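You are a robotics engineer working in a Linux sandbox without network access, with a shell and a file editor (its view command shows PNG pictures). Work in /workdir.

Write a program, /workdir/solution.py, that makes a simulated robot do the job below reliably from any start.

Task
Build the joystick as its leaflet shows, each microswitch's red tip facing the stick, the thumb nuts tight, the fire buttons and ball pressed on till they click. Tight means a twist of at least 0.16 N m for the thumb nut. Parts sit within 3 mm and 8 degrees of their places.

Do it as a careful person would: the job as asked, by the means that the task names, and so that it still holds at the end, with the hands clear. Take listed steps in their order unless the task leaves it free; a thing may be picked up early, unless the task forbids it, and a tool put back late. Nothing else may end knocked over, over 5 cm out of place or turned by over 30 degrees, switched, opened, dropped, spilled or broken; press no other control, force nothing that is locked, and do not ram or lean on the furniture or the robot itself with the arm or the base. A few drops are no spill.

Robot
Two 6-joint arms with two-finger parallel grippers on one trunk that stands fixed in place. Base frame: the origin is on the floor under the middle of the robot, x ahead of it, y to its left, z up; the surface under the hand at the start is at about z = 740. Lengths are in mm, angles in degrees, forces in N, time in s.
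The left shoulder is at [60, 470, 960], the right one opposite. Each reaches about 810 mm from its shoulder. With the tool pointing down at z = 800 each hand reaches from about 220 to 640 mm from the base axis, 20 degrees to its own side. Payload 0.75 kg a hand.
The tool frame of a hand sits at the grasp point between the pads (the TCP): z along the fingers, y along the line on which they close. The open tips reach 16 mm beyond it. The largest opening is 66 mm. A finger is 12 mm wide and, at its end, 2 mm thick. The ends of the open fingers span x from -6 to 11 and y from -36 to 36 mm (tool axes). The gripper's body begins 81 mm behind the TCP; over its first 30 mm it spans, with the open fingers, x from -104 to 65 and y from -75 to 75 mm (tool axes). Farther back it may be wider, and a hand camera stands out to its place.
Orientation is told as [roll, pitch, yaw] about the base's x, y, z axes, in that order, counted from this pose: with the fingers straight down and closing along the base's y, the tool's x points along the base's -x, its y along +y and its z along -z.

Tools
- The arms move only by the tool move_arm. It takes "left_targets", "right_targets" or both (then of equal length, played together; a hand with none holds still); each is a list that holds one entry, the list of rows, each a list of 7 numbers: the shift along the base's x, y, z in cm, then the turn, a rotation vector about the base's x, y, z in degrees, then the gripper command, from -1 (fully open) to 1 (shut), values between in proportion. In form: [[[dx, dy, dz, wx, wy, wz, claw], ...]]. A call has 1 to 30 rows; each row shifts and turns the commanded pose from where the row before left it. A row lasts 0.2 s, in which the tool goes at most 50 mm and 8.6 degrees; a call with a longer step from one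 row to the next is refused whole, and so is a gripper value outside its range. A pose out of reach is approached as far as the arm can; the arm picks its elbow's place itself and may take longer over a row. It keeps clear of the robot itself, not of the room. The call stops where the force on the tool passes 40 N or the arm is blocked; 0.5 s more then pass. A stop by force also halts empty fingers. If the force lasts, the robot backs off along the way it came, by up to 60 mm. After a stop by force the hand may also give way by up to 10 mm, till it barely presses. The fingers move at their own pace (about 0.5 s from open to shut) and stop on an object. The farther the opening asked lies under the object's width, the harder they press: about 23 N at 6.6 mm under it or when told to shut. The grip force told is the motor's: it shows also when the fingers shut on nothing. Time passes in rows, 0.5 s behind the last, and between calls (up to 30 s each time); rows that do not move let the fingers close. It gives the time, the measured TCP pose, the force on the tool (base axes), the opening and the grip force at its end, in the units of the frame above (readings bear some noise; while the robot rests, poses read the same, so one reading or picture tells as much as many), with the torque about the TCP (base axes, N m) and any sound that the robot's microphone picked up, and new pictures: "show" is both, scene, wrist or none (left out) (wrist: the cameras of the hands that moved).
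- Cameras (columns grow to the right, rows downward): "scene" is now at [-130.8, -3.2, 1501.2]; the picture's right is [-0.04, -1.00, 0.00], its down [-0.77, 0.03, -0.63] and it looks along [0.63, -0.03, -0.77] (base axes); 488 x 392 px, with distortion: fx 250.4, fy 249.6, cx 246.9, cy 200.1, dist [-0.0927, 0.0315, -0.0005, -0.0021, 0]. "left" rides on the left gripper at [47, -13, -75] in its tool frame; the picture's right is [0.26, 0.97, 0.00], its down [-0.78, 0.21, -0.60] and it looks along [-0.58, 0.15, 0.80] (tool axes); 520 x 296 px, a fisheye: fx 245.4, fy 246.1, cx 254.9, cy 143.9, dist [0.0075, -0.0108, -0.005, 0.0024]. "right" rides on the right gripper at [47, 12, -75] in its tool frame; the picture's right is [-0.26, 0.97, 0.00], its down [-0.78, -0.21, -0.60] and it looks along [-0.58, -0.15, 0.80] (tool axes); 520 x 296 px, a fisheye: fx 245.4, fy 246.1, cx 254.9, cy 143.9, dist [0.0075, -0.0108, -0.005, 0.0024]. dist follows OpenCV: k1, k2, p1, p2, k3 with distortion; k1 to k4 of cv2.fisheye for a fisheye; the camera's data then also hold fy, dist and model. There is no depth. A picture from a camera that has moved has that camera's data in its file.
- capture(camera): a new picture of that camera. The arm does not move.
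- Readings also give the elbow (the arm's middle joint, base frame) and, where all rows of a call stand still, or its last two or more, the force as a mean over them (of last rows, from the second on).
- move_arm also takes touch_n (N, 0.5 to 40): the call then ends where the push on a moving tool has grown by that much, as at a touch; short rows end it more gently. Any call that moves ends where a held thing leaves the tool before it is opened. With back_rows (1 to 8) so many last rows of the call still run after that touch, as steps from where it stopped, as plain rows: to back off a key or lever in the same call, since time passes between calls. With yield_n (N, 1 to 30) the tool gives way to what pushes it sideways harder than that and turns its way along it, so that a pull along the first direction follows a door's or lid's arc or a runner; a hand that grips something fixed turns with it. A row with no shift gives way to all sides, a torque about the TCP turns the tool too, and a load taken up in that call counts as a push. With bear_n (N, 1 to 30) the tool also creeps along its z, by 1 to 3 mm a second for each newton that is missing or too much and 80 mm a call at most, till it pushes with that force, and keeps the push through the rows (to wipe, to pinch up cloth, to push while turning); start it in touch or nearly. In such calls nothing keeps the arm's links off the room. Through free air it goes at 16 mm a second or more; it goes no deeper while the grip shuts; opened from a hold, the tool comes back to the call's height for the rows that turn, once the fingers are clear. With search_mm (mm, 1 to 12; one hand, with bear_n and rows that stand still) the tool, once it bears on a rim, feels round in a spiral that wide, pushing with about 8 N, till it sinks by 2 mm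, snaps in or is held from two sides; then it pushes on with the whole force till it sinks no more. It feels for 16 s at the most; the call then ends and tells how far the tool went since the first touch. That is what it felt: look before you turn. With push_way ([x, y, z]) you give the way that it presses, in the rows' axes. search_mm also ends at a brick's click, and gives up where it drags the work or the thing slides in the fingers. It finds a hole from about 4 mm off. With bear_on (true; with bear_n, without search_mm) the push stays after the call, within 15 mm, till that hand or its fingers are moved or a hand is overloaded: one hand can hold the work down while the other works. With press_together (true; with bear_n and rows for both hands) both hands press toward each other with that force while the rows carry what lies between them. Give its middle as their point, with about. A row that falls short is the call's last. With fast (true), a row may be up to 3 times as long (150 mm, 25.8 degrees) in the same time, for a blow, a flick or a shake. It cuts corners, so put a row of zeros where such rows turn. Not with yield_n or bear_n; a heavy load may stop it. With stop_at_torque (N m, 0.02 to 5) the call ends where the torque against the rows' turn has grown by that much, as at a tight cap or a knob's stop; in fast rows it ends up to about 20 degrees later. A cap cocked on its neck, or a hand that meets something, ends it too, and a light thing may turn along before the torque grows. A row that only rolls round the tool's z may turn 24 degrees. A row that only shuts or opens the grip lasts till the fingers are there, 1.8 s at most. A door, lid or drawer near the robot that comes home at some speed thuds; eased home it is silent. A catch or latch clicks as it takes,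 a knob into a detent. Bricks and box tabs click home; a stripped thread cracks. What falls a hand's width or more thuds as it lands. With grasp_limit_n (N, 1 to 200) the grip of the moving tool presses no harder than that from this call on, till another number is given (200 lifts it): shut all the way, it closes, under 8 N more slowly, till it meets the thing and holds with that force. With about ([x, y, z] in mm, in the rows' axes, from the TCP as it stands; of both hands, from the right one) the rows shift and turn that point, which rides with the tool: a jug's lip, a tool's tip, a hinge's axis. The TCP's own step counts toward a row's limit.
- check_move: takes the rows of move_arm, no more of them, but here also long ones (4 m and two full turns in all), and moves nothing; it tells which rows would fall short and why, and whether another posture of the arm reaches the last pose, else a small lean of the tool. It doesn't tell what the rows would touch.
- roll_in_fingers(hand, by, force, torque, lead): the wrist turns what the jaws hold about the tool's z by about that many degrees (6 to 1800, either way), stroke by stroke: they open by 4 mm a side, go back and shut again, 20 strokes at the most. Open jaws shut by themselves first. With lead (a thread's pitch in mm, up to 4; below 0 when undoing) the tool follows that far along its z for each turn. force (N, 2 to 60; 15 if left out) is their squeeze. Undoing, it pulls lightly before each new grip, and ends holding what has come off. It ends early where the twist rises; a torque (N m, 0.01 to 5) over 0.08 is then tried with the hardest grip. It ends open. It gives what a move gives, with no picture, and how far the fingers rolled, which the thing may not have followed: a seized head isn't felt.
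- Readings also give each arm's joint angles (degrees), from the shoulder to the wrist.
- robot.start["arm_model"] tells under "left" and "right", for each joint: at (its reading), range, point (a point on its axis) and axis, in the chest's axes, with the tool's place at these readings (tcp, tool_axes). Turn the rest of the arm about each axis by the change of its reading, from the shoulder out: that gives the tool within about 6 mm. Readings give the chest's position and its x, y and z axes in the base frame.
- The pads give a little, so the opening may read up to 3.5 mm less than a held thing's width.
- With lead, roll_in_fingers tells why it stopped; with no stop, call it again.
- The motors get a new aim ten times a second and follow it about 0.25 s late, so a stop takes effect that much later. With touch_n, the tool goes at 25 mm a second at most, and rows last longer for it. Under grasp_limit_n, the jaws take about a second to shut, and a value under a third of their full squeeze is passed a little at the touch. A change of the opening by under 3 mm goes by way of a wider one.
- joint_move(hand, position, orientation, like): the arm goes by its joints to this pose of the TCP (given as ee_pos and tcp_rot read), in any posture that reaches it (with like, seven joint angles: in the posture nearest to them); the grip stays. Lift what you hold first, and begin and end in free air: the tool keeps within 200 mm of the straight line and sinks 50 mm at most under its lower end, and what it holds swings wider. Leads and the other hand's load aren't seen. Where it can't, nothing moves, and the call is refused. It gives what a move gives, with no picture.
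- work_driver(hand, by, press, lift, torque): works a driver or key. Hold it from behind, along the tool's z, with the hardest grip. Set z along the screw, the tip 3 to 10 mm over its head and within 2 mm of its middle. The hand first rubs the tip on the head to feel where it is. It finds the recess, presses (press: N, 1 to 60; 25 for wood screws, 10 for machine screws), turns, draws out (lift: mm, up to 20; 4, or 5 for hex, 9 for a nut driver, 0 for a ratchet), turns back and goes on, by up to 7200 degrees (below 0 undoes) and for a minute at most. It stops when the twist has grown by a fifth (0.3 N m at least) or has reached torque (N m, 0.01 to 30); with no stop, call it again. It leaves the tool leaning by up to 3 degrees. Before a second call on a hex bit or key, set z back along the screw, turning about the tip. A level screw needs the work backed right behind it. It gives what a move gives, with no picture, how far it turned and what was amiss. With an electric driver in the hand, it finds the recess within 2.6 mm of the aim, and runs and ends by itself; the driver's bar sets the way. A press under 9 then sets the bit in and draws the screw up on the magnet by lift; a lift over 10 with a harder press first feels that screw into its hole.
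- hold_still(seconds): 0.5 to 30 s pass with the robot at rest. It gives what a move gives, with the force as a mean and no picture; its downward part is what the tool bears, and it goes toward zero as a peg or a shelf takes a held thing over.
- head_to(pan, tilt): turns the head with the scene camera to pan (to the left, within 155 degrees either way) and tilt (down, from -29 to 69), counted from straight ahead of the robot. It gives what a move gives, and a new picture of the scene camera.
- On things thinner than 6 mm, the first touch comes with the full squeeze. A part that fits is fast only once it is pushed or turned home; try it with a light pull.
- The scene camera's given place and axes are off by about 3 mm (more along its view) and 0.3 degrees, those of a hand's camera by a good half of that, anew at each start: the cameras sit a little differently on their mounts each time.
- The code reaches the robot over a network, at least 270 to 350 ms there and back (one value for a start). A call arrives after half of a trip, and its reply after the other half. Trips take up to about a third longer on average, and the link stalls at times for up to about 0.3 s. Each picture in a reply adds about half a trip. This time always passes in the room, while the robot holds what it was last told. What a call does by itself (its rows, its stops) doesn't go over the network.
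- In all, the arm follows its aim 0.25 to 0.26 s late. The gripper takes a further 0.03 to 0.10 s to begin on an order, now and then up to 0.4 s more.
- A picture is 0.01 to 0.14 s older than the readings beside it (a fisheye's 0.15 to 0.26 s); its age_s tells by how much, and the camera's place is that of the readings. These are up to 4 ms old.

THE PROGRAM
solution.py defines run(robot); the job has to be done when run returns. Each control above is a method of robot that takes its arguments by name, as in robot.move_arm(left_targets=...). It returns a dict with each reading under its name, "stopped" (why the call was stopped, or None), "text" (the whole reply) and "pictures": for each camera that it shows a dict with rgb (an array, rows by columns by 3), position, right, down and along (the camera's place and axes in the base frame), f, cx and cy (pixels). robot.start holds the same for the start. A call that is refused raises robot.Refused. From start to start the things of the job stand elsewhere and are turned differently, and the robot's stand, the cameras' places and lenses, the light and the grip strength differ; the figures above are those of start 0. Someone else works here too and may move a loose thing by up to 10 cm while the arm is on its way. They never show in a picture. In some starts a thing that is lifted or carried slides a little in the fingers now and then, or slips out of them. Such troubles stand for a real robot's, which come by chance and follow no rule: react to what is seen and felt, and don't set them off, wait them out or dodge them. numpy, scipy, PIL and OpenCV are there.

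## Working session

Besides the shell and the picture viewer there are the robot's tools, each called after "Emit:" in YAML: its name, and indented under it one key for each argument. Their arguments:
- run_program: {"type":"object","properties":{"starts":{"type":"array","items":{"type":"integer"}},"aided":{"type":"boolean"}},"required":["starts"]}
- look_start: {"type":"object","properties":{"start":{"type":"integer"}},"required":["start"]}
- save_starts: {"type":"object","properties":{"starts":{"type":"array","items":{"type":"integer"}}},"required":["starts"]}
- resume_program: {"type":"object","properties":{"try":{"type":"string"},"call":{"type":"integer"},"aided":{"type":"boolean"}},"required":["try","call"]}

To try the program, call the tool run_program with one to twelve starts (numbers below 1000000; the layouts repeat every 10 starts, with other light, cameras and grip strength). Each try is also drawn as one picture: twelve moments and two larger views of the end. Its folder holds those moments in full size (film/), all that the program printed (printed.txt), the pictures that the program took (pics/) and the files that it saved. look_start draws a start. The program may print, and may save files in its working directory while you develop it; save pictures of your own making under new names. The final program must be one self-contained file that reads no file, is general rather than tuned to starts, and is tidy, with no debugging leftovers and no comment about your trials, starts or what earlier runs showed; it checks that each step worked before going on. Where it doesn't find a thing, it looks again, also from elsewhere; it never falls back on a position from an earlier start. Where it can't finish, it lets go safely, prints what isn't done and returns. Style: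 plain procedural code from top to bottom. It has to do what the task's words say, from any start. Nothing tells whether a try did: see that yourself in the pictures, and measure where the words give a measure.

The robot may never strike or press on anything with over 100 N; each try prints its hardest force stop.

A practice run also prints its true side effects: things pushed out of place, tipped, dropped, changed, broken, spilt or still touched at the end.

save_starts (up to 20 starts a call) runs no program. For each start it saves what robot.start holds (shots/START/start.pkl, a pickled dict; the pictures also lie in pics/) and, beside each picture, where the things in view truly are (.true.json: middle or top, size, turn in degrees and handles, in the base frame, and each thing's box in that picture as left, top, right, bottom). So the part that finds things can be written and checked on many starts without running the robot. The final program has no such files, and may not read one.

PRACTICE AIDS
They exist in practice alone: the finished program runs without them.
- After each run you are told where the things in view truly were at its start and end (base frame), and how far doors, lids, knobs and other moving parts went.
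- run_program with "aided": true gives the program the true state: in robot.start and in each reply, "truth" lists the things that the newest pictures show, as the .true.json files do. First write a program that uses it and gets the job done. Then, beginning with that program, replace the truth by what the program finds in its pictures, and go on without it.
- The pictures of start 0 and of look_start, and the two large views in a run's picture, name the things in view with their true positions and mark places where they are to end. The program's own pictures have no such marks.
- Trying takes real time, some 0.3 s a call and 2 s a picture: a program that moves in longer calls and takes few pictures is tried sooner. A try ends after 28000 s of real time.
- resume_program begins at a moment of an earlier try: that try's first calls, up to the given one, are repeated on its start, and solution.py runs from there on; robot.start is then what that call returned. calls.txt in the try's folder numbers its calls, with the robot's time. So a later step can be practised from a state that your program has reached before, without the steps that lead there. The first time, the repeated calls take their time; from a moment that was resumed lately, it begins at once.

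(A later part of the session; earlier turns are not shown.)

Emit:
run_program:
  starts: [70,71,72,73,74,75,76,77,78,79,80,81]

```text
start 70: the program ran to its end; ended at 2052 s after 852 calls; force stops 0; side effects: none; picture: runs/049_start70/film.png
truly, at the start (base frame, mm): joystick case middle [365.0, 152.0, 765.0], turned -120.0 degrees; centring bush middle [506.0, 42.0, 746.0], turned 173.0 degrees; microswitch middle [373.0, -44.0, 745.0], turned 110.0 degrees; microswitch middle [449.0, 321.0, 745.0], turned -61.0 degrees; microswitch middle [587.0, 475.0, 745.0], turned -64.0 degrees; microswitch middle [633.0, 53.0, 745.0], turned -82.0 degrees; stick shaft middle [671.0, 302.0, 788.0], turned -79.0 degrees; gate plate middle [632.0, 294.0, 761.0], turned -79.0 degrees; joystick cover middle [618.0, -105.0, 747.0], turned -92.0 degrees; dust washer middle [436.0, -190.0, 745.0], turned -69.0 degrees; thumb nut middle [536.0, 89.0, 747.0], turned 77.0 degrees; fire button middle [675.0, 188.0, 754.0], turned -32.0 degrees; thumb nut middle [451.0, -60.0, 747.0], turned 41.0 degrees; fire button middle [583.0, 193.0, 754.0], turned 83.0 degrees; ball top middle [351.0, -150.0, 756.0], turned 14.0 degrees; parts rest middle [649.0, 298.0, 749.0], turned -79.0 degrees
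truly, at the end (base frame, mm): joystick case middle [284.0, -3.0, 765.0], turned 78.0 degrees; stick shaft middle [280.0, -19.0, 788.0], turned 91.0 degrees; gate plate middle [280.0, -21.0, 774.0], turned -102.0 degrees; joystick cover middle [284.0, -3.0, 787.0], turned 78.0 degrees; dust washer middle [280.0, -20.0, 799.0], turned -35.0 degrees; thumb nut middle [300.0, 75.0, 791.0], turned -23.0 degrees; fire button middle [267.0, 46.0, 781.0], turned -23.0 degrees; thumb nut middle [267.0, -80.0, 791.0], turned -12.0 degrees; fire button middle [319.0, 34.0, 781.0], turned 69.0 degrees; ball top middle [280.0, -19.0, 832.0], turned 47.0 degrees; four keycap middle [481.0, -480.0, 746.0], turned -85.0 degrees; five keycap middle [483.0, -427.0, 746.0], turned -65.0 degrees; plus keycap middle [483.0, -372.0, 746.0], turned -68.0 degrees; equals keycap middle [539.0, -477.0, 746.0], turned -77.0 degrees; eight keycap middle [480.0, -318.0, 746.0], turned -105.0 degrees; three keycap middle [534.0, -427.0, 746.0], turned -112.0 degrees
Trying again, as the case did not come up.
The joystick is built.

start 71: the program ran to its end; ended at 1972 s after 826 calls; force stops 0; side effects: none; picture: runs/049_start71/film.png
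truly, at the start (base frame, mm): joystick case middle [567.0, -64.0, 765.0], turned -91.0 degrees; centring bush middle [639.0, 96.0, 746.0], turned 145.0 degrees; microswitch middle [463.0, 126.0, 745.0], turned 128.0 degrees; microswitch middle [377.0, 292.0, 745.0], turned 54.0 degrees; microswitch middle [593.0, 326.0, 745.0], turned -151.0 degrees; microswitch middle [492.0, 202.0, 745.0], turned -105.0 degrees; stick shaft middle [683.0, 220.0, 788.0], turned -91.0 degrees; gate plate middle [643.0, 221.0, 761.0], turned -91.0 degrees; joystick cover middle [627.0, -324.0, 747.0], turned 83.0 degrees; dust washer middle [378.0, -208.0, 745.0], turned -57.0 degrees; thumb nut middle [444.0, -160.0, 747.0], turned 15.0 degrees; fire button middle [389.0, 77.0, 754.0], turned 179.0 degrees; thumb nut middle [461.0, -252.0, 747.0], turned -122.0 degrees; fire button middle [461.0, -44.0, 754.0], turned 121.0 degrees; ball top middle [298.0, -218.0, 756.0], turned 115.0 degrees; eight keycap middle [481.0, -468.0, 746.0], turned -105.0 degrees
truly, at the end (base frame, mm): joystick case middle [260.0, -49.0, 765.0], turned -93.0 degrees; joystick cover middle [260.0, -49.0, 787.0], turned -93.0 degrees; dust washer middle [262.0, -31.0, 799.0], turned -151.0 degrees; thumb nut middle [255.0, -128.0, 791.0], turned -144.0 degrees; fire button middle [231.0, -91.0, 781.0], turned -109.0 degrees; thumb nut middle [265.0, 30.0, 791.0], turned 152.0 degrees; fire button middle [285.0, -94.0, 781.0], turned 172.0 degrees; ball top middle [261.0, -31.0, 832.0], turned -69.0 degrees; eight keycap middle [481.0, -468.0, 746.0], turned -105.0 degrees; plus keycap middle [484.0, -522.0, 746.0], turned -68.0 degrees; five keycap middle [483.0, -576.0, 746.0], turned -65.0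 degrees; four keycap middle [481.0, -629.0, 746.0], turned -85.0 degrees; one keycap middle [534.0, -519.0, 746.0], turned -96.0 degrees; seven keycap middle [535.0, -467.0, 746.0], turned -114.0 degrees; three keycap middle [535.0, -576.0, 746.0], turned -112.0 degrees; equals keycap middle [539.0, -627.0, 746.0], turned -77.0 degrees
Trying again, as the cover has slipped out of the fingers.
The joystick is built.

start 72: the program ran to its end; ended at 1933 s after 808 calls; force stops 0; side effects: none; picture: runs/049_start72/film.png
truly, at the start (base frame, mm): joystick case middle [560.0, 75.0, 765.0], turned 23.0 degrees; centring bush middle [422.0, 282.0, 746.0], turned 36.0 degrees; microswitch middle [461.0, 333.0, 745.0], turned -172.0 degrees; microswitch middle [387.0, 92.0, 745.0], turned -117.0 degrees; microswitch middle [352.0, 242.0, 745.0], turned 157.0 degrees; microswitch middle [407.0, 156.0, 745.0], turned -99.0 degrees; stick shaft middle [648.0, 252.0, 788.0], turned -83.0 degrees; gate plate middle [609.0, 248.0, 761.0], turned -83.0 degrees; joystick cover middle [627.0, -195.0, 747.0], turned -87.0 degrees; dust washer middle [392.0, -240.0, 745.0], turned -163.0 degrees; thumb nut middle [519.0, -49.0, 747.0], turned -155.0 degrees; fire button middle [478.0, -317.0, 754.0], turned 27.0 degrees; thumb nut middle [475.0, -145.0, 747.0], turned -168.0 degrees; fire button middle [474.0, -257.0, 754.0], turned 26.0 degrees; ball top middle [356.0, -8.0, 756.0], turned 53.0 degrees; eight keycap middle [480.0, -418.0, 746.0], turned -105.0 degrees
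truly, at the end (base frame, mm): joystick case middle [274.0, -51.0, 765.0], turned -106.0 degrees; microswitch middle [300.0, -29.0, 765.0], turned -16.0 degrees; microswitch middle [258.0, -38.0, 765.0], turned 164.0 degrees; microswitch middle [283.0, -54.0, 765.0], turned -106.0 degrees; microswitch middle [274.0, -12.0, 765.0], turned 74.0 degrees; stick shaft middle [280.0, -32.0, 788.0], turned 88.0 degrees; gate plate middle [279.0, -33.0, 774.0], turned -106.0 degrees; joystick cover middle [274.0, -50.0, 787.0], turned -106.0 degrees; dust washer middle [279.0, -33.0, 799.0], turned 4.0 degrees; thumb nut middle [252.0, -126.0, 791.0], turned 67.0 degrees; fire button middle [287.0, -100.0, 781.0], turned -148.0 degrees; thumb nut middle [296.0, 25.0, 791.0], turned -178.0 degrees; fire button middle [235.0, -85.0, 781.0], turned -125.0 degrees; ball top middle [280.0, -32.0, 832.0], turned -145.0 degrees; plus keycap middle [483.0, -472.0, 746.0], turned -68.0 degrees; five keycap middle [483.0, -527.0, 746.0], turned -65.0 degrees
Trying again, as the switch is not where it was.
The joystick is built.

start 73: the program ran to its end; ended at 1895 s after 791 calls; force stops 0; side effects: none; picture: runs/049_start73/film.png
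truly, at the start (base frame, mm): joystick case middle [364.0, -24.0, 765.0], turned 123.0 degrees; centring bush middle [587.0, 78.0, 746.0], turned 170.0 degrees; microswitch middle [702.0, 300.0, 745.0], turned 24.0 degrees; microswitch middle [377.0, 155.0, 745.0], turned 82.0 degrees; microswitch middle [401.0, 231.0, 745.0], turned -179.0 degrees; microswitch middle [475.0, 304.0, 745.0], turned 56.0 degrees; stick shaft middle [536.0, 191.0, 788.0], turned -65.0 degrees; gate plate middle [500.0, 174.0, 761.0], turned -65.0 degrees; joystick cover middle [653.0, -160.0, 747.0], turned -88.0 degrees; dust washer middle [519.0, 36.0, 745.0], turned 33.0 degrees; thumb nut middle [578.0, -335.0, 747.0], turned 5.0 degrees; fire button middle [447.0, -415.0, 754.0], turned -102.0 degrees; thumb nut middle [666.0, -326.0, 747.0], turned 146.0 degrees; fire button middle [516.0, -48.0, 754.0], turned 130.0 degrees; ball top middle [362.0, -205.0, 756.0], turned -72.0 degrees; parts rest middle [516.0, 181.0, 749.0], turned -65.0 degrees
truly, at the end (base frame, mm): joystick case middle [277.0, -38.0, 765.0], turned -97.0 degrees; stick shaft middle [281.0, -20.0, 788.0], turned 158.0 degrees; joystick cover middle [277.0, -38.0, 787.0], turned -98.0 degrees; dust washer middle [280.0, -19.0, 799.0], turned 87.0 degrees; thumb nut middle [267.0, -116.0, 791.0], turned -75.0 degrees; fire button middle [298.0, -85.0, 781.0], turned 115.0 degrees; thumb nut middle [288.0, 40.0, 791.0], turned 90.0 degrees; fire button middle [244.0, -78.0, 781.0], turned -73.0 degrees; ball top middle [281.0, -20.0, 832.0], turned 99.0 degrees; eight keycap middle [480.0, -468.0, 746.0], turned -105.0 degrees; plus keycap middle [483.0, -522.0, 746.0], turned -68.0 degrees; five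 keycap middle [483.0, -577.0, 746.0], turned -65.0 degrees; four keycap middle [481.0, -630.0, 746.0], turned -85.0 degrees; one keycap middle [534.0, -519.0, 746.0], turned -96.0 degrees; seven keycap middle [535.0, -468.0, 746.0], turned -114.0 degrees; three keycap middle [534.0, -577.0, 746.0], turned -112.0 degrees
Trying again, as the cover has slipped out of the fingers.
The joystick is built.

start 74: the program ran to its end; ended at 1958 s after 805 calls; force stops 1, the hardest at 40 N; side effects: none; picture: runs/049_start74/film.png
truly, at the start (base frame, mm): joystick case middle [549.0, -72.0, 765.0], turned -112.0 degrees; centring bush middle [334.0, 83.0, 746.0], turned -176.0 degrees; microswitch middle [427.0, 150.0, 745.0], turned 68.0 degrees; microswitch middle [403.0, 2.0, 745.0], turned 9.0 degrees; microswitch middle [507.0, 259.0, 745.0], turned 102.0 degrees; microswitch middle [641.0, 162.0, 745.0], turned 9.0 degrees; stick shaft middle [572.0, 149.0, 788.0], turned -69.0 degrees; gate plate middle [535.0, 135.0, 761.0], turned -69.0 degrees; joystick cover middle [607.0, -359.0, 747.0], turned 79.0 degrees; dust washer middle [677.0, -187.0, 745.0], turned -141.0 degrees; thumb nut middle [408.0, -408.0, 747.0], turned 142.0 degrees; fire button middle [493.0, -294.0, 754.0], turned 4.0 degrees; thumb nut middle [431.0, 67.0, 747.0], turned 138.0 degrees; fire button middle [519.0, -214.0, 754.0], turned 140.0 degrees; ball top middle [416.0, -87.0, 756.0], turned -75.0 degrees; parts rest middle [552.0, 141.0, 749.0], turned -69.0 degrees
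truly, at the end (base frame, mm): joystick case middle [290.0, -59.0, 765.0], turned -122.0 degrees; stick shaft middle [300.0, -43.0, 788.0], turned 146.0 degrees; joystick cover middle [290.0, -59.0, 787.0], turned -123.0 degrees; dust washer middle [300.0, -43.0, 799.0], turned -3.0 degrees; thumb nut middle [247.0, -126.0, 791.0], turned 49.0 degrees; fire button middle [289.0, -111.0, 781.0], turned 178.0 degrees; thumb nut middle [332.0, 8.0, 791.0], turned -101.0 degrees; fire button middle [244.0, -82.0, 781.0], turned -47.0 degrees; ball top middle [300.0, -43.0, 832.0], turned -108.0 degrees; eight keycap middle [480.0, -518.0, 746.0], turned -105.0 degrees; plus keycap middle [483.0, -572.0, 746.0], turned -68.0 degrees; five keycap middle [483.0, -627.0, 746.0], turned -65.0 degrees; seven keycap middle [535.0, -518.0, 746.0], turned -114.0 degrees; one keycap middle [534.0, -569.0, 746.0], turned -96.0 degrees; three keycap middle [534.0, -627.0, 746.0], turned -112.0 degrees; two keycap middle [591.0, -517.0, 746.0], turned -93.0 degrees
Trying again, as the ball is not where it was.
The joystick is built.

start 75: the program ran to its end; ended at 1998 s after 823 calls; force stops 0; side effects: none; picture: runs/049_start75/film.png
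truly, at the start (base frame, mm): joystick case middle [475.0, 161.0, 765.0], turned 92.0 degrees; centring bush middle [356.0, 251.0, 746.0], turned -17.0 degrees; microswitch middle [441.0, 431.0, 745.0], turned -75.0 degrees; microswitch middle [361.0, 62.0, 745.0], turned 153.0 degrees; microswitch middle [457.0, 309.0, 745.0], turned 47.0 degrees; microswitch middle [615.0, 162.0, 745.0], turned -38.0 degrees; stick shaft middle [651.0, 290.0, 788.0], turned -108.0 degrees; gate plate middle [613.0, 302.0, 761.0], turned -108.0 degrees; joystick cover middle [599.0, -120.0, 747.0], turned -86.0 degrees; dust washer middle [337.0, -181.0, 745.0], turned 148.0 degrees; thumb nut middle [478.0, -10.0, 747.0], turned 134.0 degrees; fire button middle [578.0, 84.0, 754.0], turned 176.0 degrees; thumb nut middle [390.0, -11.0, 747.0], turned -96.0 degrees; fire button middle [585.0, 24.0, 754.0], turned -156.0 degrees; ball top middle [319.0, -50.0, 756.0], turned -117.0 degrees; parts rest middle [630.0, 297.0, 749.0], turned -108.0 degrees
truly, at the end (base frame, mm): joystick case middle [258.0, -59.0, 765.0], turned -81.0 degrees; joystick cover middle [258.0, -58.0, 787.0], turned -81.0 degrees; dust washer middle [256.0, -40.0, 799.0], turned 69.0 degrees; thumb nut middle [271.0, -137.0, 791.0], turned 70.0 degrees; fire button middle [292.0, -98.0, 781.0], turned -66.0 degrees; thumb nut middle [246.0, 19.0, 791.0], turned 156.0 degrees; fire button middle [238.0, -106.0, 781.0], turned 2.0 degrees; ball top middle [255.0, -40.0, 832.0], turned 164.0 degrees; five keycap middle [483.0, -476.0, 746.0], turned -65.0 degrees; four keycap middle [481.0, -529.0, 746.0], turned -85.0 degrees; plus keycap middle [483.0, -422.0, 746.0], turned -68.0 degrees; eight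 keycap middle [481.0, -368.0, 746.0], turned -105.0 degrees; three keycap middle [535.0, -476.0, 746.0], turned -112.0 degrees; equals keycap middle [539.0, -527.0, 746.0], turned -77.0 degrees; one keycap middle [534.0, -419.0, 746.0], turned -96.0 degrees; seven keycap middle [535.0, -367.0, 746.0], turned -114.0 degrees
The joystick is built.

start 76: the program ran to its end; ended at 2011 s after 792 calls; force stops 0; side effects: none; picture: runs/049_start76/film.png
truly, at the start (base frame, mm): joystick case middle [608.0, -92.0, 765.0], turned 28.0 degrees; centring bush middle [438.0, -89.0, 746.0], turned 87.0 degrees; microswitch middle [561.0, 100.0, 745.0], turned -73.0 degrees; microswitch middle [428.0, 270.0, 745.0], turned -77.0 degrees; microswitch middle [512.0, 156.0, 745.0], turned -124.0 degrees; microswitch middle [367.0, -29.0, 745.0], turned 55.0 degrees; stick shaft middle [667.0, 123.0, 788.0], turned -93.0 degrees; gate plate middle [627.0, 125.0, 761.0], turned -93.0 degrees; joystick cover middle [620.0, -360.0, 747.0], turned 106.0 degrees; dust washer middle [406.0, -277.0, 745.0], turned -160.0 degrees; thumb nut middle [499.0, -315.0, 747.0], turned -80.0 degrees; fire button middle [404.0, -147.0, 754.0], turned 120.0 degrees; thumb nut middle [314.0, -347.0, 747.0], turned -160.0 degrees; fire button middle [495.0, -446.0, 754.0], turned 13.0 degrees; ball top middle [454.0, 34.0, 756.0], turned 158.0 degrees
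truly, at the end (base frame, mm): joystick case middle [280.0, -48.0, 765.0], turned -108.0 degrees; joystick cover middle [280.0, -48.0, 787.0], turned -108.0 degrees; dust washer middle [286.0, -32.0, 799.0], turned -56.0 degrees; thumb nut middle [256.0, -123.0, 791.0], turned -173.0 degrees; fire button middle [241.0, -82.0, 781.0], turned -32.0 degrees; thumb nut middle [304.0, 27.0, 791.0], turned -46.0 degrees; fire button middle [293.0, -99.0, 781.0], turned -139.0 degrees; ball top middle [286.0, -32.0, 832.0], turned -144.0 degrees; eight keycap middle [481.0, -518.0, 746.0], turned -105.0 degrees; plus keycap middle [484.0, -572.0, 746.0], turned -68.0 degrees; five keycap middle [483.0, -626.0, 746.0], turned -65.0 degrees; seven keycap middle [535.0, -517.0, 746.0], turned -114.0 degrees; one keycap middle [534.0, -569.0, 746.0], turned -96.0 degrees; four keycap middle [481.0, -679.0, 746.0], turned -85.0 degrees; three keycap middle [535.0, -626.0, 746.0], turned -112.0 degrees; two keycap middle [591.0, -517.0, 746.0], turned -93.0 degrees
Trying again, as the case is not where it was.
The joystick is built.

start 77: the program ran to its end; ended at 1986 s after 738 calls; force stops 1, the hardest at 40 N; side effects: none; picture: runs/049_start77/film.png
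truly, at the start (base frame, mm): joystick case middle [577.0, 145.0, 765.0], turned 173.0 degrees; centring bush middle [339.0, 157.0, 746.0], turned -175.0 degrees; microswitch middle [486.0, 415.0, 745.0], turned -98.0 degrees; microswitch middle [474.0, 262.0, 745.0], turned 101.0 degrees; microswitch middle [414.0, 303.0, 745.0], turned 86.0 degrees; microswitch middle [340.0, 358.0, 745.0], turned -131.0 degrees; stick shaft middle [657.0, 336.0, 788.0], turned -93.0 degrees; gate plate middle [617.0, 338.0, 761.0], turned -93.0 degrees; joystick cover middle [622.0, -99.0, 747.0], turned -88.0 degrees; dust washer middle [466.0, -83.0, 745.0], turned 61.0 degrees; thumb nut middle [567.0, 27.0, 747.0], turned -58.0 degrees; fire button middle [354.0, -220.0, 754.0], turned 50.0 degrees; thumb nut middle [495.0, -237.0, 747.0], turned 53.0 degrees; fire button middle [512.0, 41.0, 754.0], turned 50.0 degrees; ball top middle [415.0, -145.0, 756.0], turned -162.0 degrees; parts rest middle [635.0, 337.0, 749.0], turned -93.0 degrees
truly, at the end (base frame, mm): joystick case middle [278.0, -28.0, 765.0], turned -89.0 degrees; microswitch middle [258.0, -20.0, 765.0], turned -179.0 degrees; microswitch middle [297.0, 1.0, 765.0], turned 1.0 degrees; stick shaft middle [293.0, 7.0, 777.0], turned 164.0 degrees; gate plate middle [266.0, -15.0, 778.0], turned 91.0 degrees; joystick cover middle [622.0, -99.0, 747.0], turned -88.0 degrees; dust washer middle [466.0, -83.0, 745.0], turned 61.0 degrees; thumb nut middle [567.0, 27.0, 747.0], turned -58.0 degrees; fire button middle [354.0, -220.0, 754.0], turned 50.0 degrees; thumb nut middle [495.0, -237.0, 747.0], turned 53.0 degrees; fire button middle [512.0, 41.0, 754.0], turned 50.0 degrees; ball top middle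 [415.0, -145.0, 756.0], turned -162.0 degrees; four keycap middle [481.0, -479.0, 746.0], turned -85.0 degrees; five keycap middle [483.0, -426.0, 746.0], turned -65.0 degrees; plus keycap middle [483.0, -372.0, 746.0], turned -68.0 degrees; equals keycap middle [539.0, -477.0, 746.0], turned -77.0 degrees
Trying again, as the fingers did not get down to the case.
Trying again, as the gate does not go in.
Trying again, as the gate does not go in.
Trying again, as the gate does not go in.
Trying again, as the gate does not go in.
Trying again, as the gate does not go in.
Trying again, as the gate does not go in.
Trying again, as the gate did not come up.
Stopped, as something unknown lies in the way. Not done: gate, cover, nut, button, washer, ball.

start 78: the program ran to its end; ended at 1950 s after 780 calls; force stops 0; side effects: none; picture: runs/049_start78/film.png
truly, at the start (base frame, mm): joystick case middle [430.0, 142.0, 765.0], turned 15.0 degrees; centring bush middle [591.0, 205.0, 746.0], turned 50.0 degrees; microswitch middle [646.0, 222.0, 745.0], turned 170.0 degrees; microswitch middle [487.0, 357.0, 745.0], turned -160.0 degrees; microswitch middle [406.0, 322.0, 745.0], turned -109.0 degrees; microswitch middle [418.0, 514.0, 745.0], turned -97.0 degrees; stick shaft middle [640.0, 347.0, 788.0], turned -56.0 degrees; gate plate middle [607.0, 324.0, 761.0], turned -56.0 degrees; joystick cover middle [594.0, -184.0, 747.0], turned -92.0 degrees; dust washer middle [449.0, -224.0, 745.0], turned -133.0 degrees; thumb nut middle [538.0, -27.0, 747.0], turned -54.0 degrees; fire button middle [403.0, -129.0, 754.0], turned 141.0 degrees; thumb nut middle [582.0, 107.0, 747.0], turned -131.0 degrees; fire button middle [375.0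, 26.0, 754.0], turned 135.0 degrees; ball top middle [469.0, -141.0, 756.0], turned -98.0 degrees; parts rest middle [622.0, 334.0, 749.0], turned -56.0 degrees
truly, at the end (base frame, mm): joystick case middle [277.0, -33.0, 765.0], turned -102.0 degrees; joystick cover middle [277.0, -34.0, 787.0], turned -102.0 degrees; dust washer middle [281.0, -16.0, 799.0], turned 34.0 degrees; thumb nut middle [261.0, -110.0, 791.0], turned -138.0 degrees; fire button middle [295.0, -82.0, 781.0], turned -53.0 degrees; thumb nut middle [293.0, 44.0, 791.0], turned -142.0 degrees; fire button middle [242.0, -71.0, 781.0], turned -58.0 degrees; ball top middle [282.0, -15.0, 832.0], turned 69.0 degrees; four keycap middle [481.0, -479.0, 746.0], turned -85.0 degrees; five keycap middle [483.0, -426.0, 746.0], turned -65.0 degrees; plus keycap middle [483.0, -372.0, 746.0], turned -68.0 degrees; equals keycap middle [539.0, -477.0, 746.0], turned -77.0 degrees; three keycap middle [535.0, -426.0, 746.0], turned -112.0 degrees; eight keycap middle [481.0, -318.0, 746.0], turned -105.0 degrees; keypad case middle [522.0, -610.0, 749.0], turned -90.0 degrees; one keycap middle [534.0, -369.0, 746.0], turned -96.0 degrees
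Trying again, as the switch is not where it was.
The joystick is built.

start 79: the program ran to its end; ended at 1986 s after 812 calls; force stops 0; side effects: none; picture: runs/049_start79/film.png
truly, at the start (base frame, mm): joystick case middle [582.0, 62.0, 765.0], turned 179.0 degrees; centring bush middle [490.0, -101.0, 746.0], turned 121.0 degrees; microswitch middle [579.0, 400.0, 745.0], turned 115.0 degrees; microswitch middle [410.0, 272.0, 745.0], turned 172.0 degrees; microswitch middle [439.0, 380.0, 745.0], turned -98.0 degrees; microswitch middle [360.0, 101.0, 745.0], turned 71.0 degrees; stick shaft middle [583.0, 220.0, 788.0], turned -80.0 degrees; gate plate middle [544.0, 213.0, 761.0], turned -80.0 degrees; joystick cover middle [605.0, -254.0, 747.0], turned -95.0 degrees; dust washer middle [497.0, -284.0, 745.0], turned 177.0 degrees; thumb nut middle [297.0, -46.0, 747.0], turned -29.0 degrees; fire button middle [474.0, -171.0, 754.0], turned 67.0 degrees; thumb nut middle [391.0, -287.0, 747.0], turned 106.0 degrees; fire button middle [655.0, -53.0, 754.0], turned 93.0 degrees; ball top middle [432.0, -47.0, 756.0], turned 38.0 degrees; parts rest middle [562.0, 216.0, 749.0], turned -80.0 degrees
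truly, at the end (base frame, mm): joystick case middle [266.0, -61.0, 765.0], turned -91.0 degrees; microswitch middle [286.0, -34.0, 765.0], turned 0.0 degrees; microswitch middle [276.0, -63.0, 765.0], turned -91.0 degrees; microswitch middle [247.0, -53.0, 765.0], turned 179.0 degrees; microswitch middle [256.0, -24.0, 765.0], turned 90.0 degrees; stick shaft middle [267.0, -42.0, 788.0], turned 149.0 degrees; gate plate middle [267.0, -43.0, 774.0], turned 89.0 degrees; joystick cover middle [266.0, -61.0, 787.0], turned -91.0 degrees; dust washer middle [267.0, -43.0, 799.0], turned 42.0 degrees; thumb nut middle [265.0, -140.0, 791.0], turned 130.0 degrees; fire button middle [238.0, -105.0, 781.0], turned -86.0 degrees; thumb nut middle [267.0, 18.0, 791.0], turned 26.0 degrees; fire button middle [292.0, -106.0, 781.0], turned -36.0 degrees; ball top middle [267.0, -42.0, 832.0], turned -157.0 degrees; plus keycap middle [483.0, -472.0, 746.0], turned -68.0 degrees; five keycap middle [483.0, -526.0, 746.0], turned -65.0 degrees
The joystick is built.

start 80: the program ran to its end; ended at 2116 s after 884 calls; force stops 0; side effects: none; picture: runs/049_start80/film.png
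truly, at the start (base frame, mm): joystick case middle [365.0, 152.0, 765.0], turned -120.0 degrees; microswitch middle [373.0, -44.0, 745.0], turned 110.0 degrees; microswitch middle [449.0, 321.0, 745.0], turned -61.0 degrees; microswitch middle [633.0, 53.0, 745.0], turned -82.0 degrees; stick shaft middle [671.0, 302.0, 788.0], turned -79.0 degrees; gate plate middle [632.0, 294.0, 761.0], turned -79.0 degrees; joystick cover middle [618.0, -105.0, 747.0], turned -92.0 degrees; dust washer middle [436.0, -190.0, 745.0], turned -69.0 degrees; fire button middle [675.0, 188.0, 754.0], turned -32.0 degrees; thumb nut middle [451.0, -60.0, 747.0], turned 41.0 degrees; fire button middle [583.0, 193.0, 754.0], turned 83.0 degrees; ball top middle [351.0, -150.0, 756.0], turned 14.0 degrees; eight keycap middle [480.0, -318.0, 746.0], turned -105.0 degrees; seven keycap middle [535.0, -318.0, 746.0], turned -114.0 degrees; plus keycap middle [483.0, -372.0, 746.0], turned -68.0 degrees; two keycap middle [591.0, -317.0, 746.0], turned -93.0 degrees
truly, at the end (base frame, mm): joystick case middle [289.0, 10.0, 765.0], turned 65.0 degrees; stick shaft middle [280.0, -5.0, 788.0], turned 155.0 degrees; gate plate middle [281.0, -6.0, 774.0], turned -115.0 degrees; joystick cover middle [288.0, 10.0, 787.0], turned 65.0 degrees; dust washer middle [280.0, -5.0, 799.0], turned -3.0 degrees; thumb nut middle [322.0, 81.0, 791.0], turned -32.0 degrees; fire button middle [283.0, 62.0, 781.0], turned 37.0 degrees; thumb nut middle [255.0, -61.0, 791.0], turned -24.0 degrees; fire button middle [332.0, 39.0, 781.0], turned 55.0 degrees; ball top middle [280.0, -5.0, 832.0], turned -11.0 degrees; four keycap middle [481.0, -480.0, 746.0], turned -85.0 degrees; five keycap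 middle [483.0, -427.0, 746.0], turned -65.0 degrees; equals keycap middle [539.0, -477.0, 746.0], turned -77.0 degrees; three keycap middle [534.0, -427.0, 746.0], turned -112.0 degrees; keypad case middle [522.0, -610.0, 749.0], turned -90.0 degrees; nine keycap middle [588.0, -478.0, 746.0], turned -71.0 degrees
Trying again, as the button did not come up.
The joystick is built.

start 81: the program ran to its end; ended at 772 s after 288 calls; force stops 0; side effects: none; picture: runs/049_start81/film.png
truly, at the start (base frame, mm): joystick case middle [567.0, -64.0, 765.0], turned -91.0 degrees; centring bush middle [639.0, 96.0, 746.0], turned 145.0 degrees; microswitch middle [463.0, 126.0, 745.0], turned 128.0 degrees; microswitch middle [377.0, 292.0, 745.0], turned 54.0 degrees; microswitch middle [593.0, 326.0, 745.0], turned -151.0 degrees; microswitch middle [492.0, 202.0, 745.0], turned -105.0 degrees; stick shaft middle [683.0, 220.0, 788.0], turned -91.0 degrees; gate plate middle [643.0, 220.0, 761.0], turned -91.0 degrees; joystick cover middle [626.0, -324.0, 747.0], turned 83.0 degrees; dust washer middle [378.0, -209.0, 745.0], turned -57.0 degrees; thumb nut middle [444.0, -160.0, 747.0], turned 15.0 degrees; fire button middle [389.0, 77.0, 754.0], turned 179.0 degrees; thumb nut middle [461.0, -253.0, 747.0], turned -122.0 degrees; fire button middle [461.0, -44.0, 754.0], turned 121.0 degrees; ball top middle [298.0, -218.0, 756.0], turned 115.0 degrees; parts rest middle [661.0, 220.0, 749.0], turned -91.0 degrees
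truly, at the end (base frame, mm): joystick case middle [286.0, -29.0, 765.0], turned -90.0 degrees; centring bush middle [286.0, -11.0, 754.0], turned -101.0 degrees; microswitch middle [296.0, -31.0, 765.0], turned -90.0 degrees; microswitch middle [377.0, 292.0, 745.0], turned 54.0 degrees; microswitch middle [593.0, 326.0, 745.0], turned -151.0 degrees; microswitch middle [283.0, 25.0, 757.0], turned -76.0 degrees; stick shaft middle [683.0, 220.0, 788.0], turned -91.0 degrees; gate plate middle [643.0, 220.0, 761.0], turned -91.0 degrees; joystick cover middle [626.0, -324.0, 747.0], turned 83.0 degrees; dust washer middle [378.0, -209.0, 745.0], turned -57.0 degrees; thumb nut middle [419.0, -85.0, 747.0], turned 15.0 degrees; fire button middle [389.0, 77.0, 754.0], turned 179.0 degrees; thumb nut middle [262.0, -256.0, 747.0], turned 18.0 degrees; fire button middle [309.0, -299.0, 755.0], turned -74.0 degrees; ball top middle [298.0, -218.0, 756.0], turned 115.0 degrees; eight keycap middle [480.0, -468.0, 746.0], turned -105.0 degrees
Trying again, as the nut is not where it was.
Trying again, as the case did not come up.
Trying again, as a part in the case is out of reach.
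Trying again, as a part in the case is out of reach.
Trying again, as a part in the case is out of reach.
Trying again, as a part in the case is out of reach.
Trying again, as a part in the case is out of reach.
Trying again, as a part in the case is out of reach.
Trying again, as a part in the case is out of reach.
Stopped, as a part in the case is out of reach. Not done: switch, shaft, gate, cover, nut, button, washer, ball.
```

View /workdir/runs/049_start77/film.png

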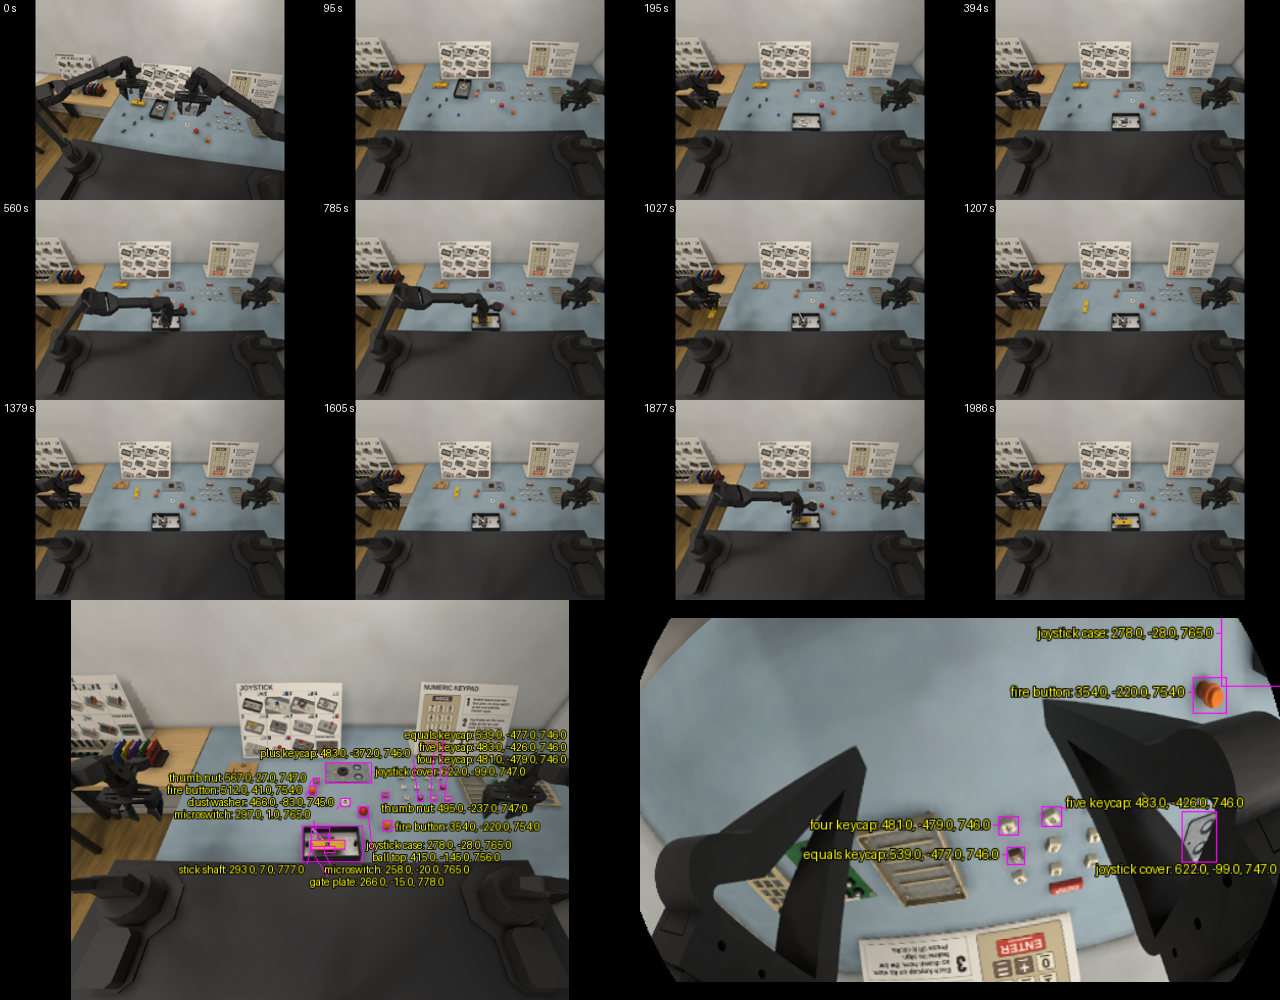

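```bash
cd /workdir; ls runs/049_start77/pics | grep png | tr '\n' ' ' | cut -c1-2500; echo; echo; ls runs/049_start81/pics | grep png | tr '\n' ' '; cat dev/mont.py | head -30
```

```text
000_left.png 000_right.png 000_scene.png 002_left.png 005_left.png 009_right.png 011_right.png 014_scene.png 015_scene.png 018_left.png 021_left.png 024_left.png 029_right.png 032_right.png 035_right.png 038_scene.png 041_left.png 044_scene.png 047_left.png 056_scene.png 057_scene.png 060_left.png 075_scene.png 077_left.png 080_scene.png 082_left.png 096_scene.png 098_left.png 101_left.png 103_left.png 106_left.png 110_right.png 112_right.png 115_right.png 117_right.png 121_scene.png 123_left.png 125_left.png 134_left.png 137_left.png 151_left.png 154_scene.png 156_left.png 158_left.png 167_left.png 169_left.png 176_left.png 181_left.png 184_scene.png 186_left.png 188_left.png 197_left.png 199_left.png 201_left.png 205_left.png 211_left.png 213_scene.png 215_left.png 217_left.png 224_left.png 226_left.png 232_left.png 235_left.png 239_left.png 244_left.png 247_scene.png 249_left.png 251_left.png 260_left.png 263_left.png 268_left.png 273_left.png 276_scene.png 278_left.png 289_left.png 292_left.png 307_left.png 325_left.png 327_scene.png 329_left.png 331_left.png 341_left.png 343_left.png 351_left.png 360_left.png 362_left.png 368_left.png 374_left.png 383_scene.png 390_scene.png 392_left.png 394_left.png 401_left.png 403_left.png 411_left.png 417_left.png 425_left.png 433_left.png 440_scene.png 447_scene.png 449_left.png 451_left.png 461_left.png 463_left.png 471_left.png 476_left.png 483_left.png 490_left.png 492_left.png 498_scene.png 505_scene.png 507_left.png 509_left.png 517_left.png 519_left.png 527_left.png 536_left.png 541_left.png 549_left.png 551_left.png 561_scene.png 568_scene.png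 570_left.png 572_left.png 582_left.png 584_left.png 592_left.png 600_left.png 602_left.png 618_left.png 634_left.png 641_scene.png 648_scene.png 650_left.png 652_left.png 661_left.png 663_left.png 671_left.png 673_left.png 681_left.png 690_left.png 698_left.png 704_scene.png 711_scene.png 713_left.png 715_left.png 723_left.png 725_left.png 741_left.png 754_left.png 766_left.png 777_left.png 790_scene.png 791_scene.png 793_left.png 795_left.png 797_scene.png 


000_left.png 000_right.png 000_scene.png 002_left.png 005_left.png 009_right.png 011_right.png 014_scene.png 015_scene.png 018_right.png 021_right.png 024_right.png 029_left.png 032_left.png 035_left.png 038_scene.png 041_left.png 044_scene.png 047_right.png 051_right.png 071_scene.png 073_right.png 077_right.png 080_scene.png 081_scene.png 083_right.png 086_right.png 102_scene.png 104_right.png 120_scene.png 122_right.png 124_scene.png 126_right.png 139_scene.png 140_scene.png 142_right.png 153_scene.png 155_right.png 157_scene.png 159_right.png 173_scene.png 175_left.png 177_left.png 179_left.png 182_left.png 185_right.png 188_right.png 190_right.png 192_right.png 196_scene.png 198_left.png 200_left.png 212_scene.png 214_left.png 216_left.png 225_left.png 227_left.png 238_left.png 241_scene.png 243_left.png 246_left.png 253_left.png 255_left.png 260_left.png 265_left.png 268_scene.png 270_left.png 272_left.png 281_left.png 284_left.png 292_left.png 297_left.png 300_scene.png 302_left.png 304_scene.png 306_left.png 308_scene.png 310_left.png 312_scene.png 314_left.png 316_scene.png 318_left.png 320_scene.png 322_left.png 324_scene.png 326_left.png import sys,pickle,cv2,numpy as np
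def pic(path):
    if path.endswith('.png'): return cv2.imread(path)
    r=pickle.load(open(path,'rb')); p=list(r['pictures'].values())[0]; return p['rgb'][:,:,::-1].copy()
if __name__=='__main__':
    import argparse
    a=argparse.ArgumentParser(); a.add_argument('d'); a.add_argument('n',nargs='+'); a.add_argument('-s',type=float,default=1.7); a.add_argument('-c',type=int,default=2)
    a.add_argument('-r',default=None); a.add_argument('-o',default='/workdir/tmp/a.png'); a.add_argument('-g',type=float,default=1.0); a.add_argument('-f',type=int,default=1)
    a=a.parse_args(); ims=[]
    for n in a.n:
        im=pic(f'{a.d}/{n}' + ('' if '.' in n else '.pkl'))
        if a.r: x0,y0,x1,y1=map(int,a.r.split(',')); im=im[y0:y1,x0:x1]
        if a.f: im=im[::-1,::-1]
        im=(255*(im/255.)**a.g).astype(np.uint8)
        im=cv2.resize(im,None,fx=a.s,fy=a.s,interpolation=cv2.INTER_CUBIC)
        cv2.putText(im,n[-22:],(3,14),0,0.5,(0,255,255),1); ims.append(im)
    while len(ims)%a.c: ims.append(ims[0]*0)
    cv2.imwrite(a.o,np.vstack([np.hstack(ims[i:i+a.c]) for i in range(0,len(ims),a.c)]))
```

```bash
cd /workdir && python dev/mont.py runs/049_start77/pics 278_left.png 289_left.png 292_left.png 307_left.png 325_left.png 331_left.png 341_left.png 343_left.png 351_left.png 360_left.png 362_left.png 368_left.png -s 1.0 -c 3 && sed -n '262,360p' runs/049_start77/calls.txt | awk '{printf "%s:%s ", $1, $2}' | cut -c1-1200
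```

```text
262:662.6 263:664.4 264:666.7 265:668.1 266:669.8 267:671.0 268:677.5 269:679.0 270:680.9 271:682.1 272:688.9 273:690.4 274:691.6 275:692.9 276:694.1 277:697.6 278:698.8 279:699.9 280:705.9 281:706.3 282:711.0 283:712.0 284:716.3 285:717.4 286:719.2 287:720.5 288:722.1 289:723.6 290:725.1 291:726.8 292:728.9 293:735.8 294:737.9 295:738.9 296:742.1 297:743.1 298:745.0 299:746.3 300:748.5 301:755.3 302:761.9 303:763.4 304:764.4 305:766.5 306:767.8 307:769.0 308:771.3 309:778.0 310:784.6 311:786.7 312:787.8 313:790.0 314:791.0 315:793.0 316:795.2 317:801.9 318:808.4 319:810.5 320:811.5 321:815.2 322:821.9 323:828.5 324:830.5 325:831.6 326:833.3 327:834.6 328:835.8 329:838.1 330:844.6 331:851.1 332:858.0 333:860.7 334:861.0 335:868.6 336:870.7 337:872.0 338:873.2 339:875.5 340:880.1 341:880.4 342:884.9 343:886.0 344:891.9 345:892.9 346:894.6 347:895.9 348:898.1 349:899.9 350:902.8 351:909.1 352:910.1 353:913.5 354:914.5 355:916.4 356:917.7 357:920.0 358:926.5 359:933.0 360:934.4 
```

View /workdir/tmp/a.png

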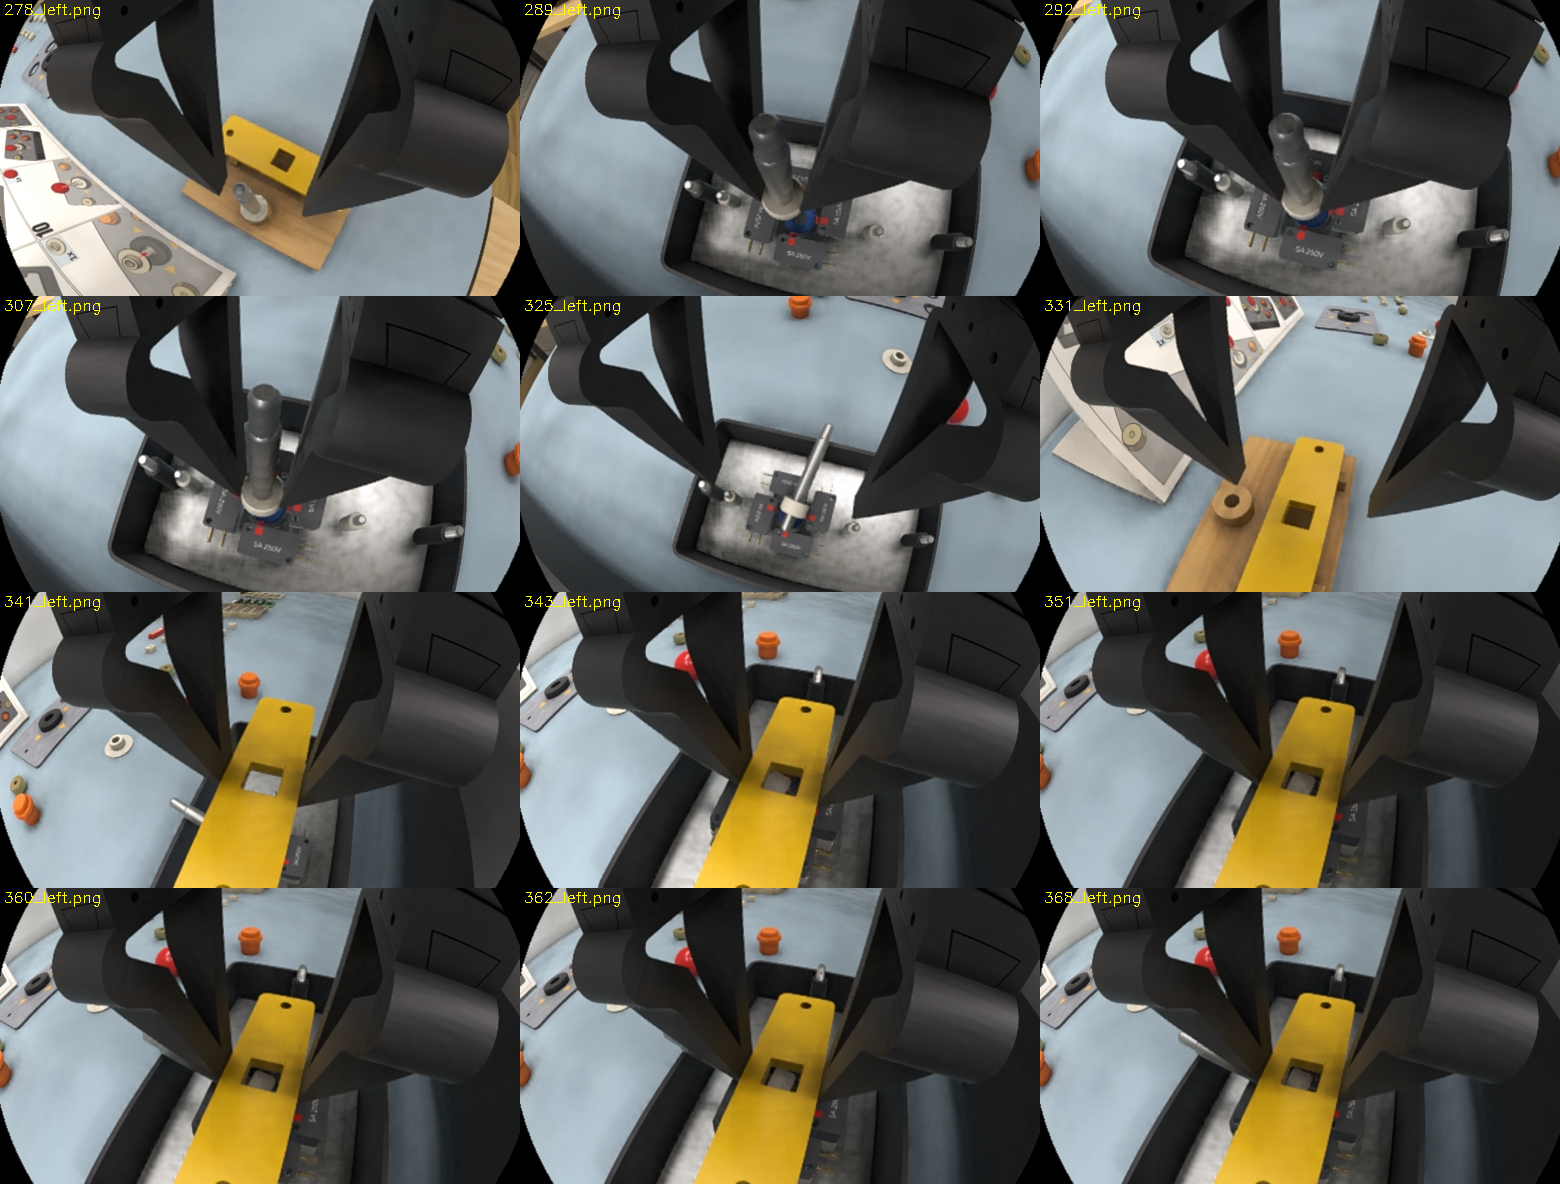

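```bash
cd /workdir && python dev/mont.py runs/049_start81/pics 270_left.png 272_left.png 281_left.png 284_left.png 292_left.png 297_left.png -s 1.0 -c 3 -o tmp/b.png && sed -n '236,270p' runs/049_start81/calls.txt | awk '{printf "%s:%s ", $1, $2}'; echo; sed -n '236,280p' runs/049_start77/calls.txt | awk '{printf "%s:%s ", $1, $2}'; cat runs/049_start77/pics/307_left.json | head -c 700
```

```text
236:600.6 237:601.8 238:603.1 239:605.1 240:606.3 241:607.5 242:610.3 243:617.0 244:618.0 245:620.0 246:621.0 247:622.7 248:623.9 249:626.1 250:632.6 251:639.0 252:641.1 253:642.9 254:643.9 255:645.5 256:647.1 257:649.3 258:651.1 259:652.1 260:660.0 261:660.3 262:667.3 263:668.3 264:676.0 265:676.4 266:683.4 267:684.4 268:692.1 269:692.4 270:699.5 
236:601.4 237:603.0 238:604.7 239:606.3 240:607.8 241:609.2 242:610.5 243:612.5 244:619.4 245:620.9 246:621.9 247:624.9 248:625.9 249:627.8 250:629.9 251:631.5 252:633.3 253:634.6 254:641.1 255:642.5 256:643.8 257:650.3 258:651.5 259:652.8 260:659.3 261:661.5 262:662.6 263:664.4 264:666.7 265:668.1 266:669.8 267:671.0 268:677.5 269:679.0 270:680.9 271:682.1 272:688.9 273:690.4 274:691.6 275:692.9 276:694.1 277:697.6 278:698.8 279:699.9 280:705.9 {"position": [259.9, -22.2, 887.1], "right": [-0.2314, 0.9706, 0.0654], "down": [0.9005, 0.1884, 0.3919], "along": [0.3681, 0.1496, -0.9176], "f": 245.4, "cx": 254.9, "cy": 143.9, "fy": 246.1, "dist": [0.0075, -0.0108, -0.005, 0.0024], "model": "fisheye", "age_s": 0.249}
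```

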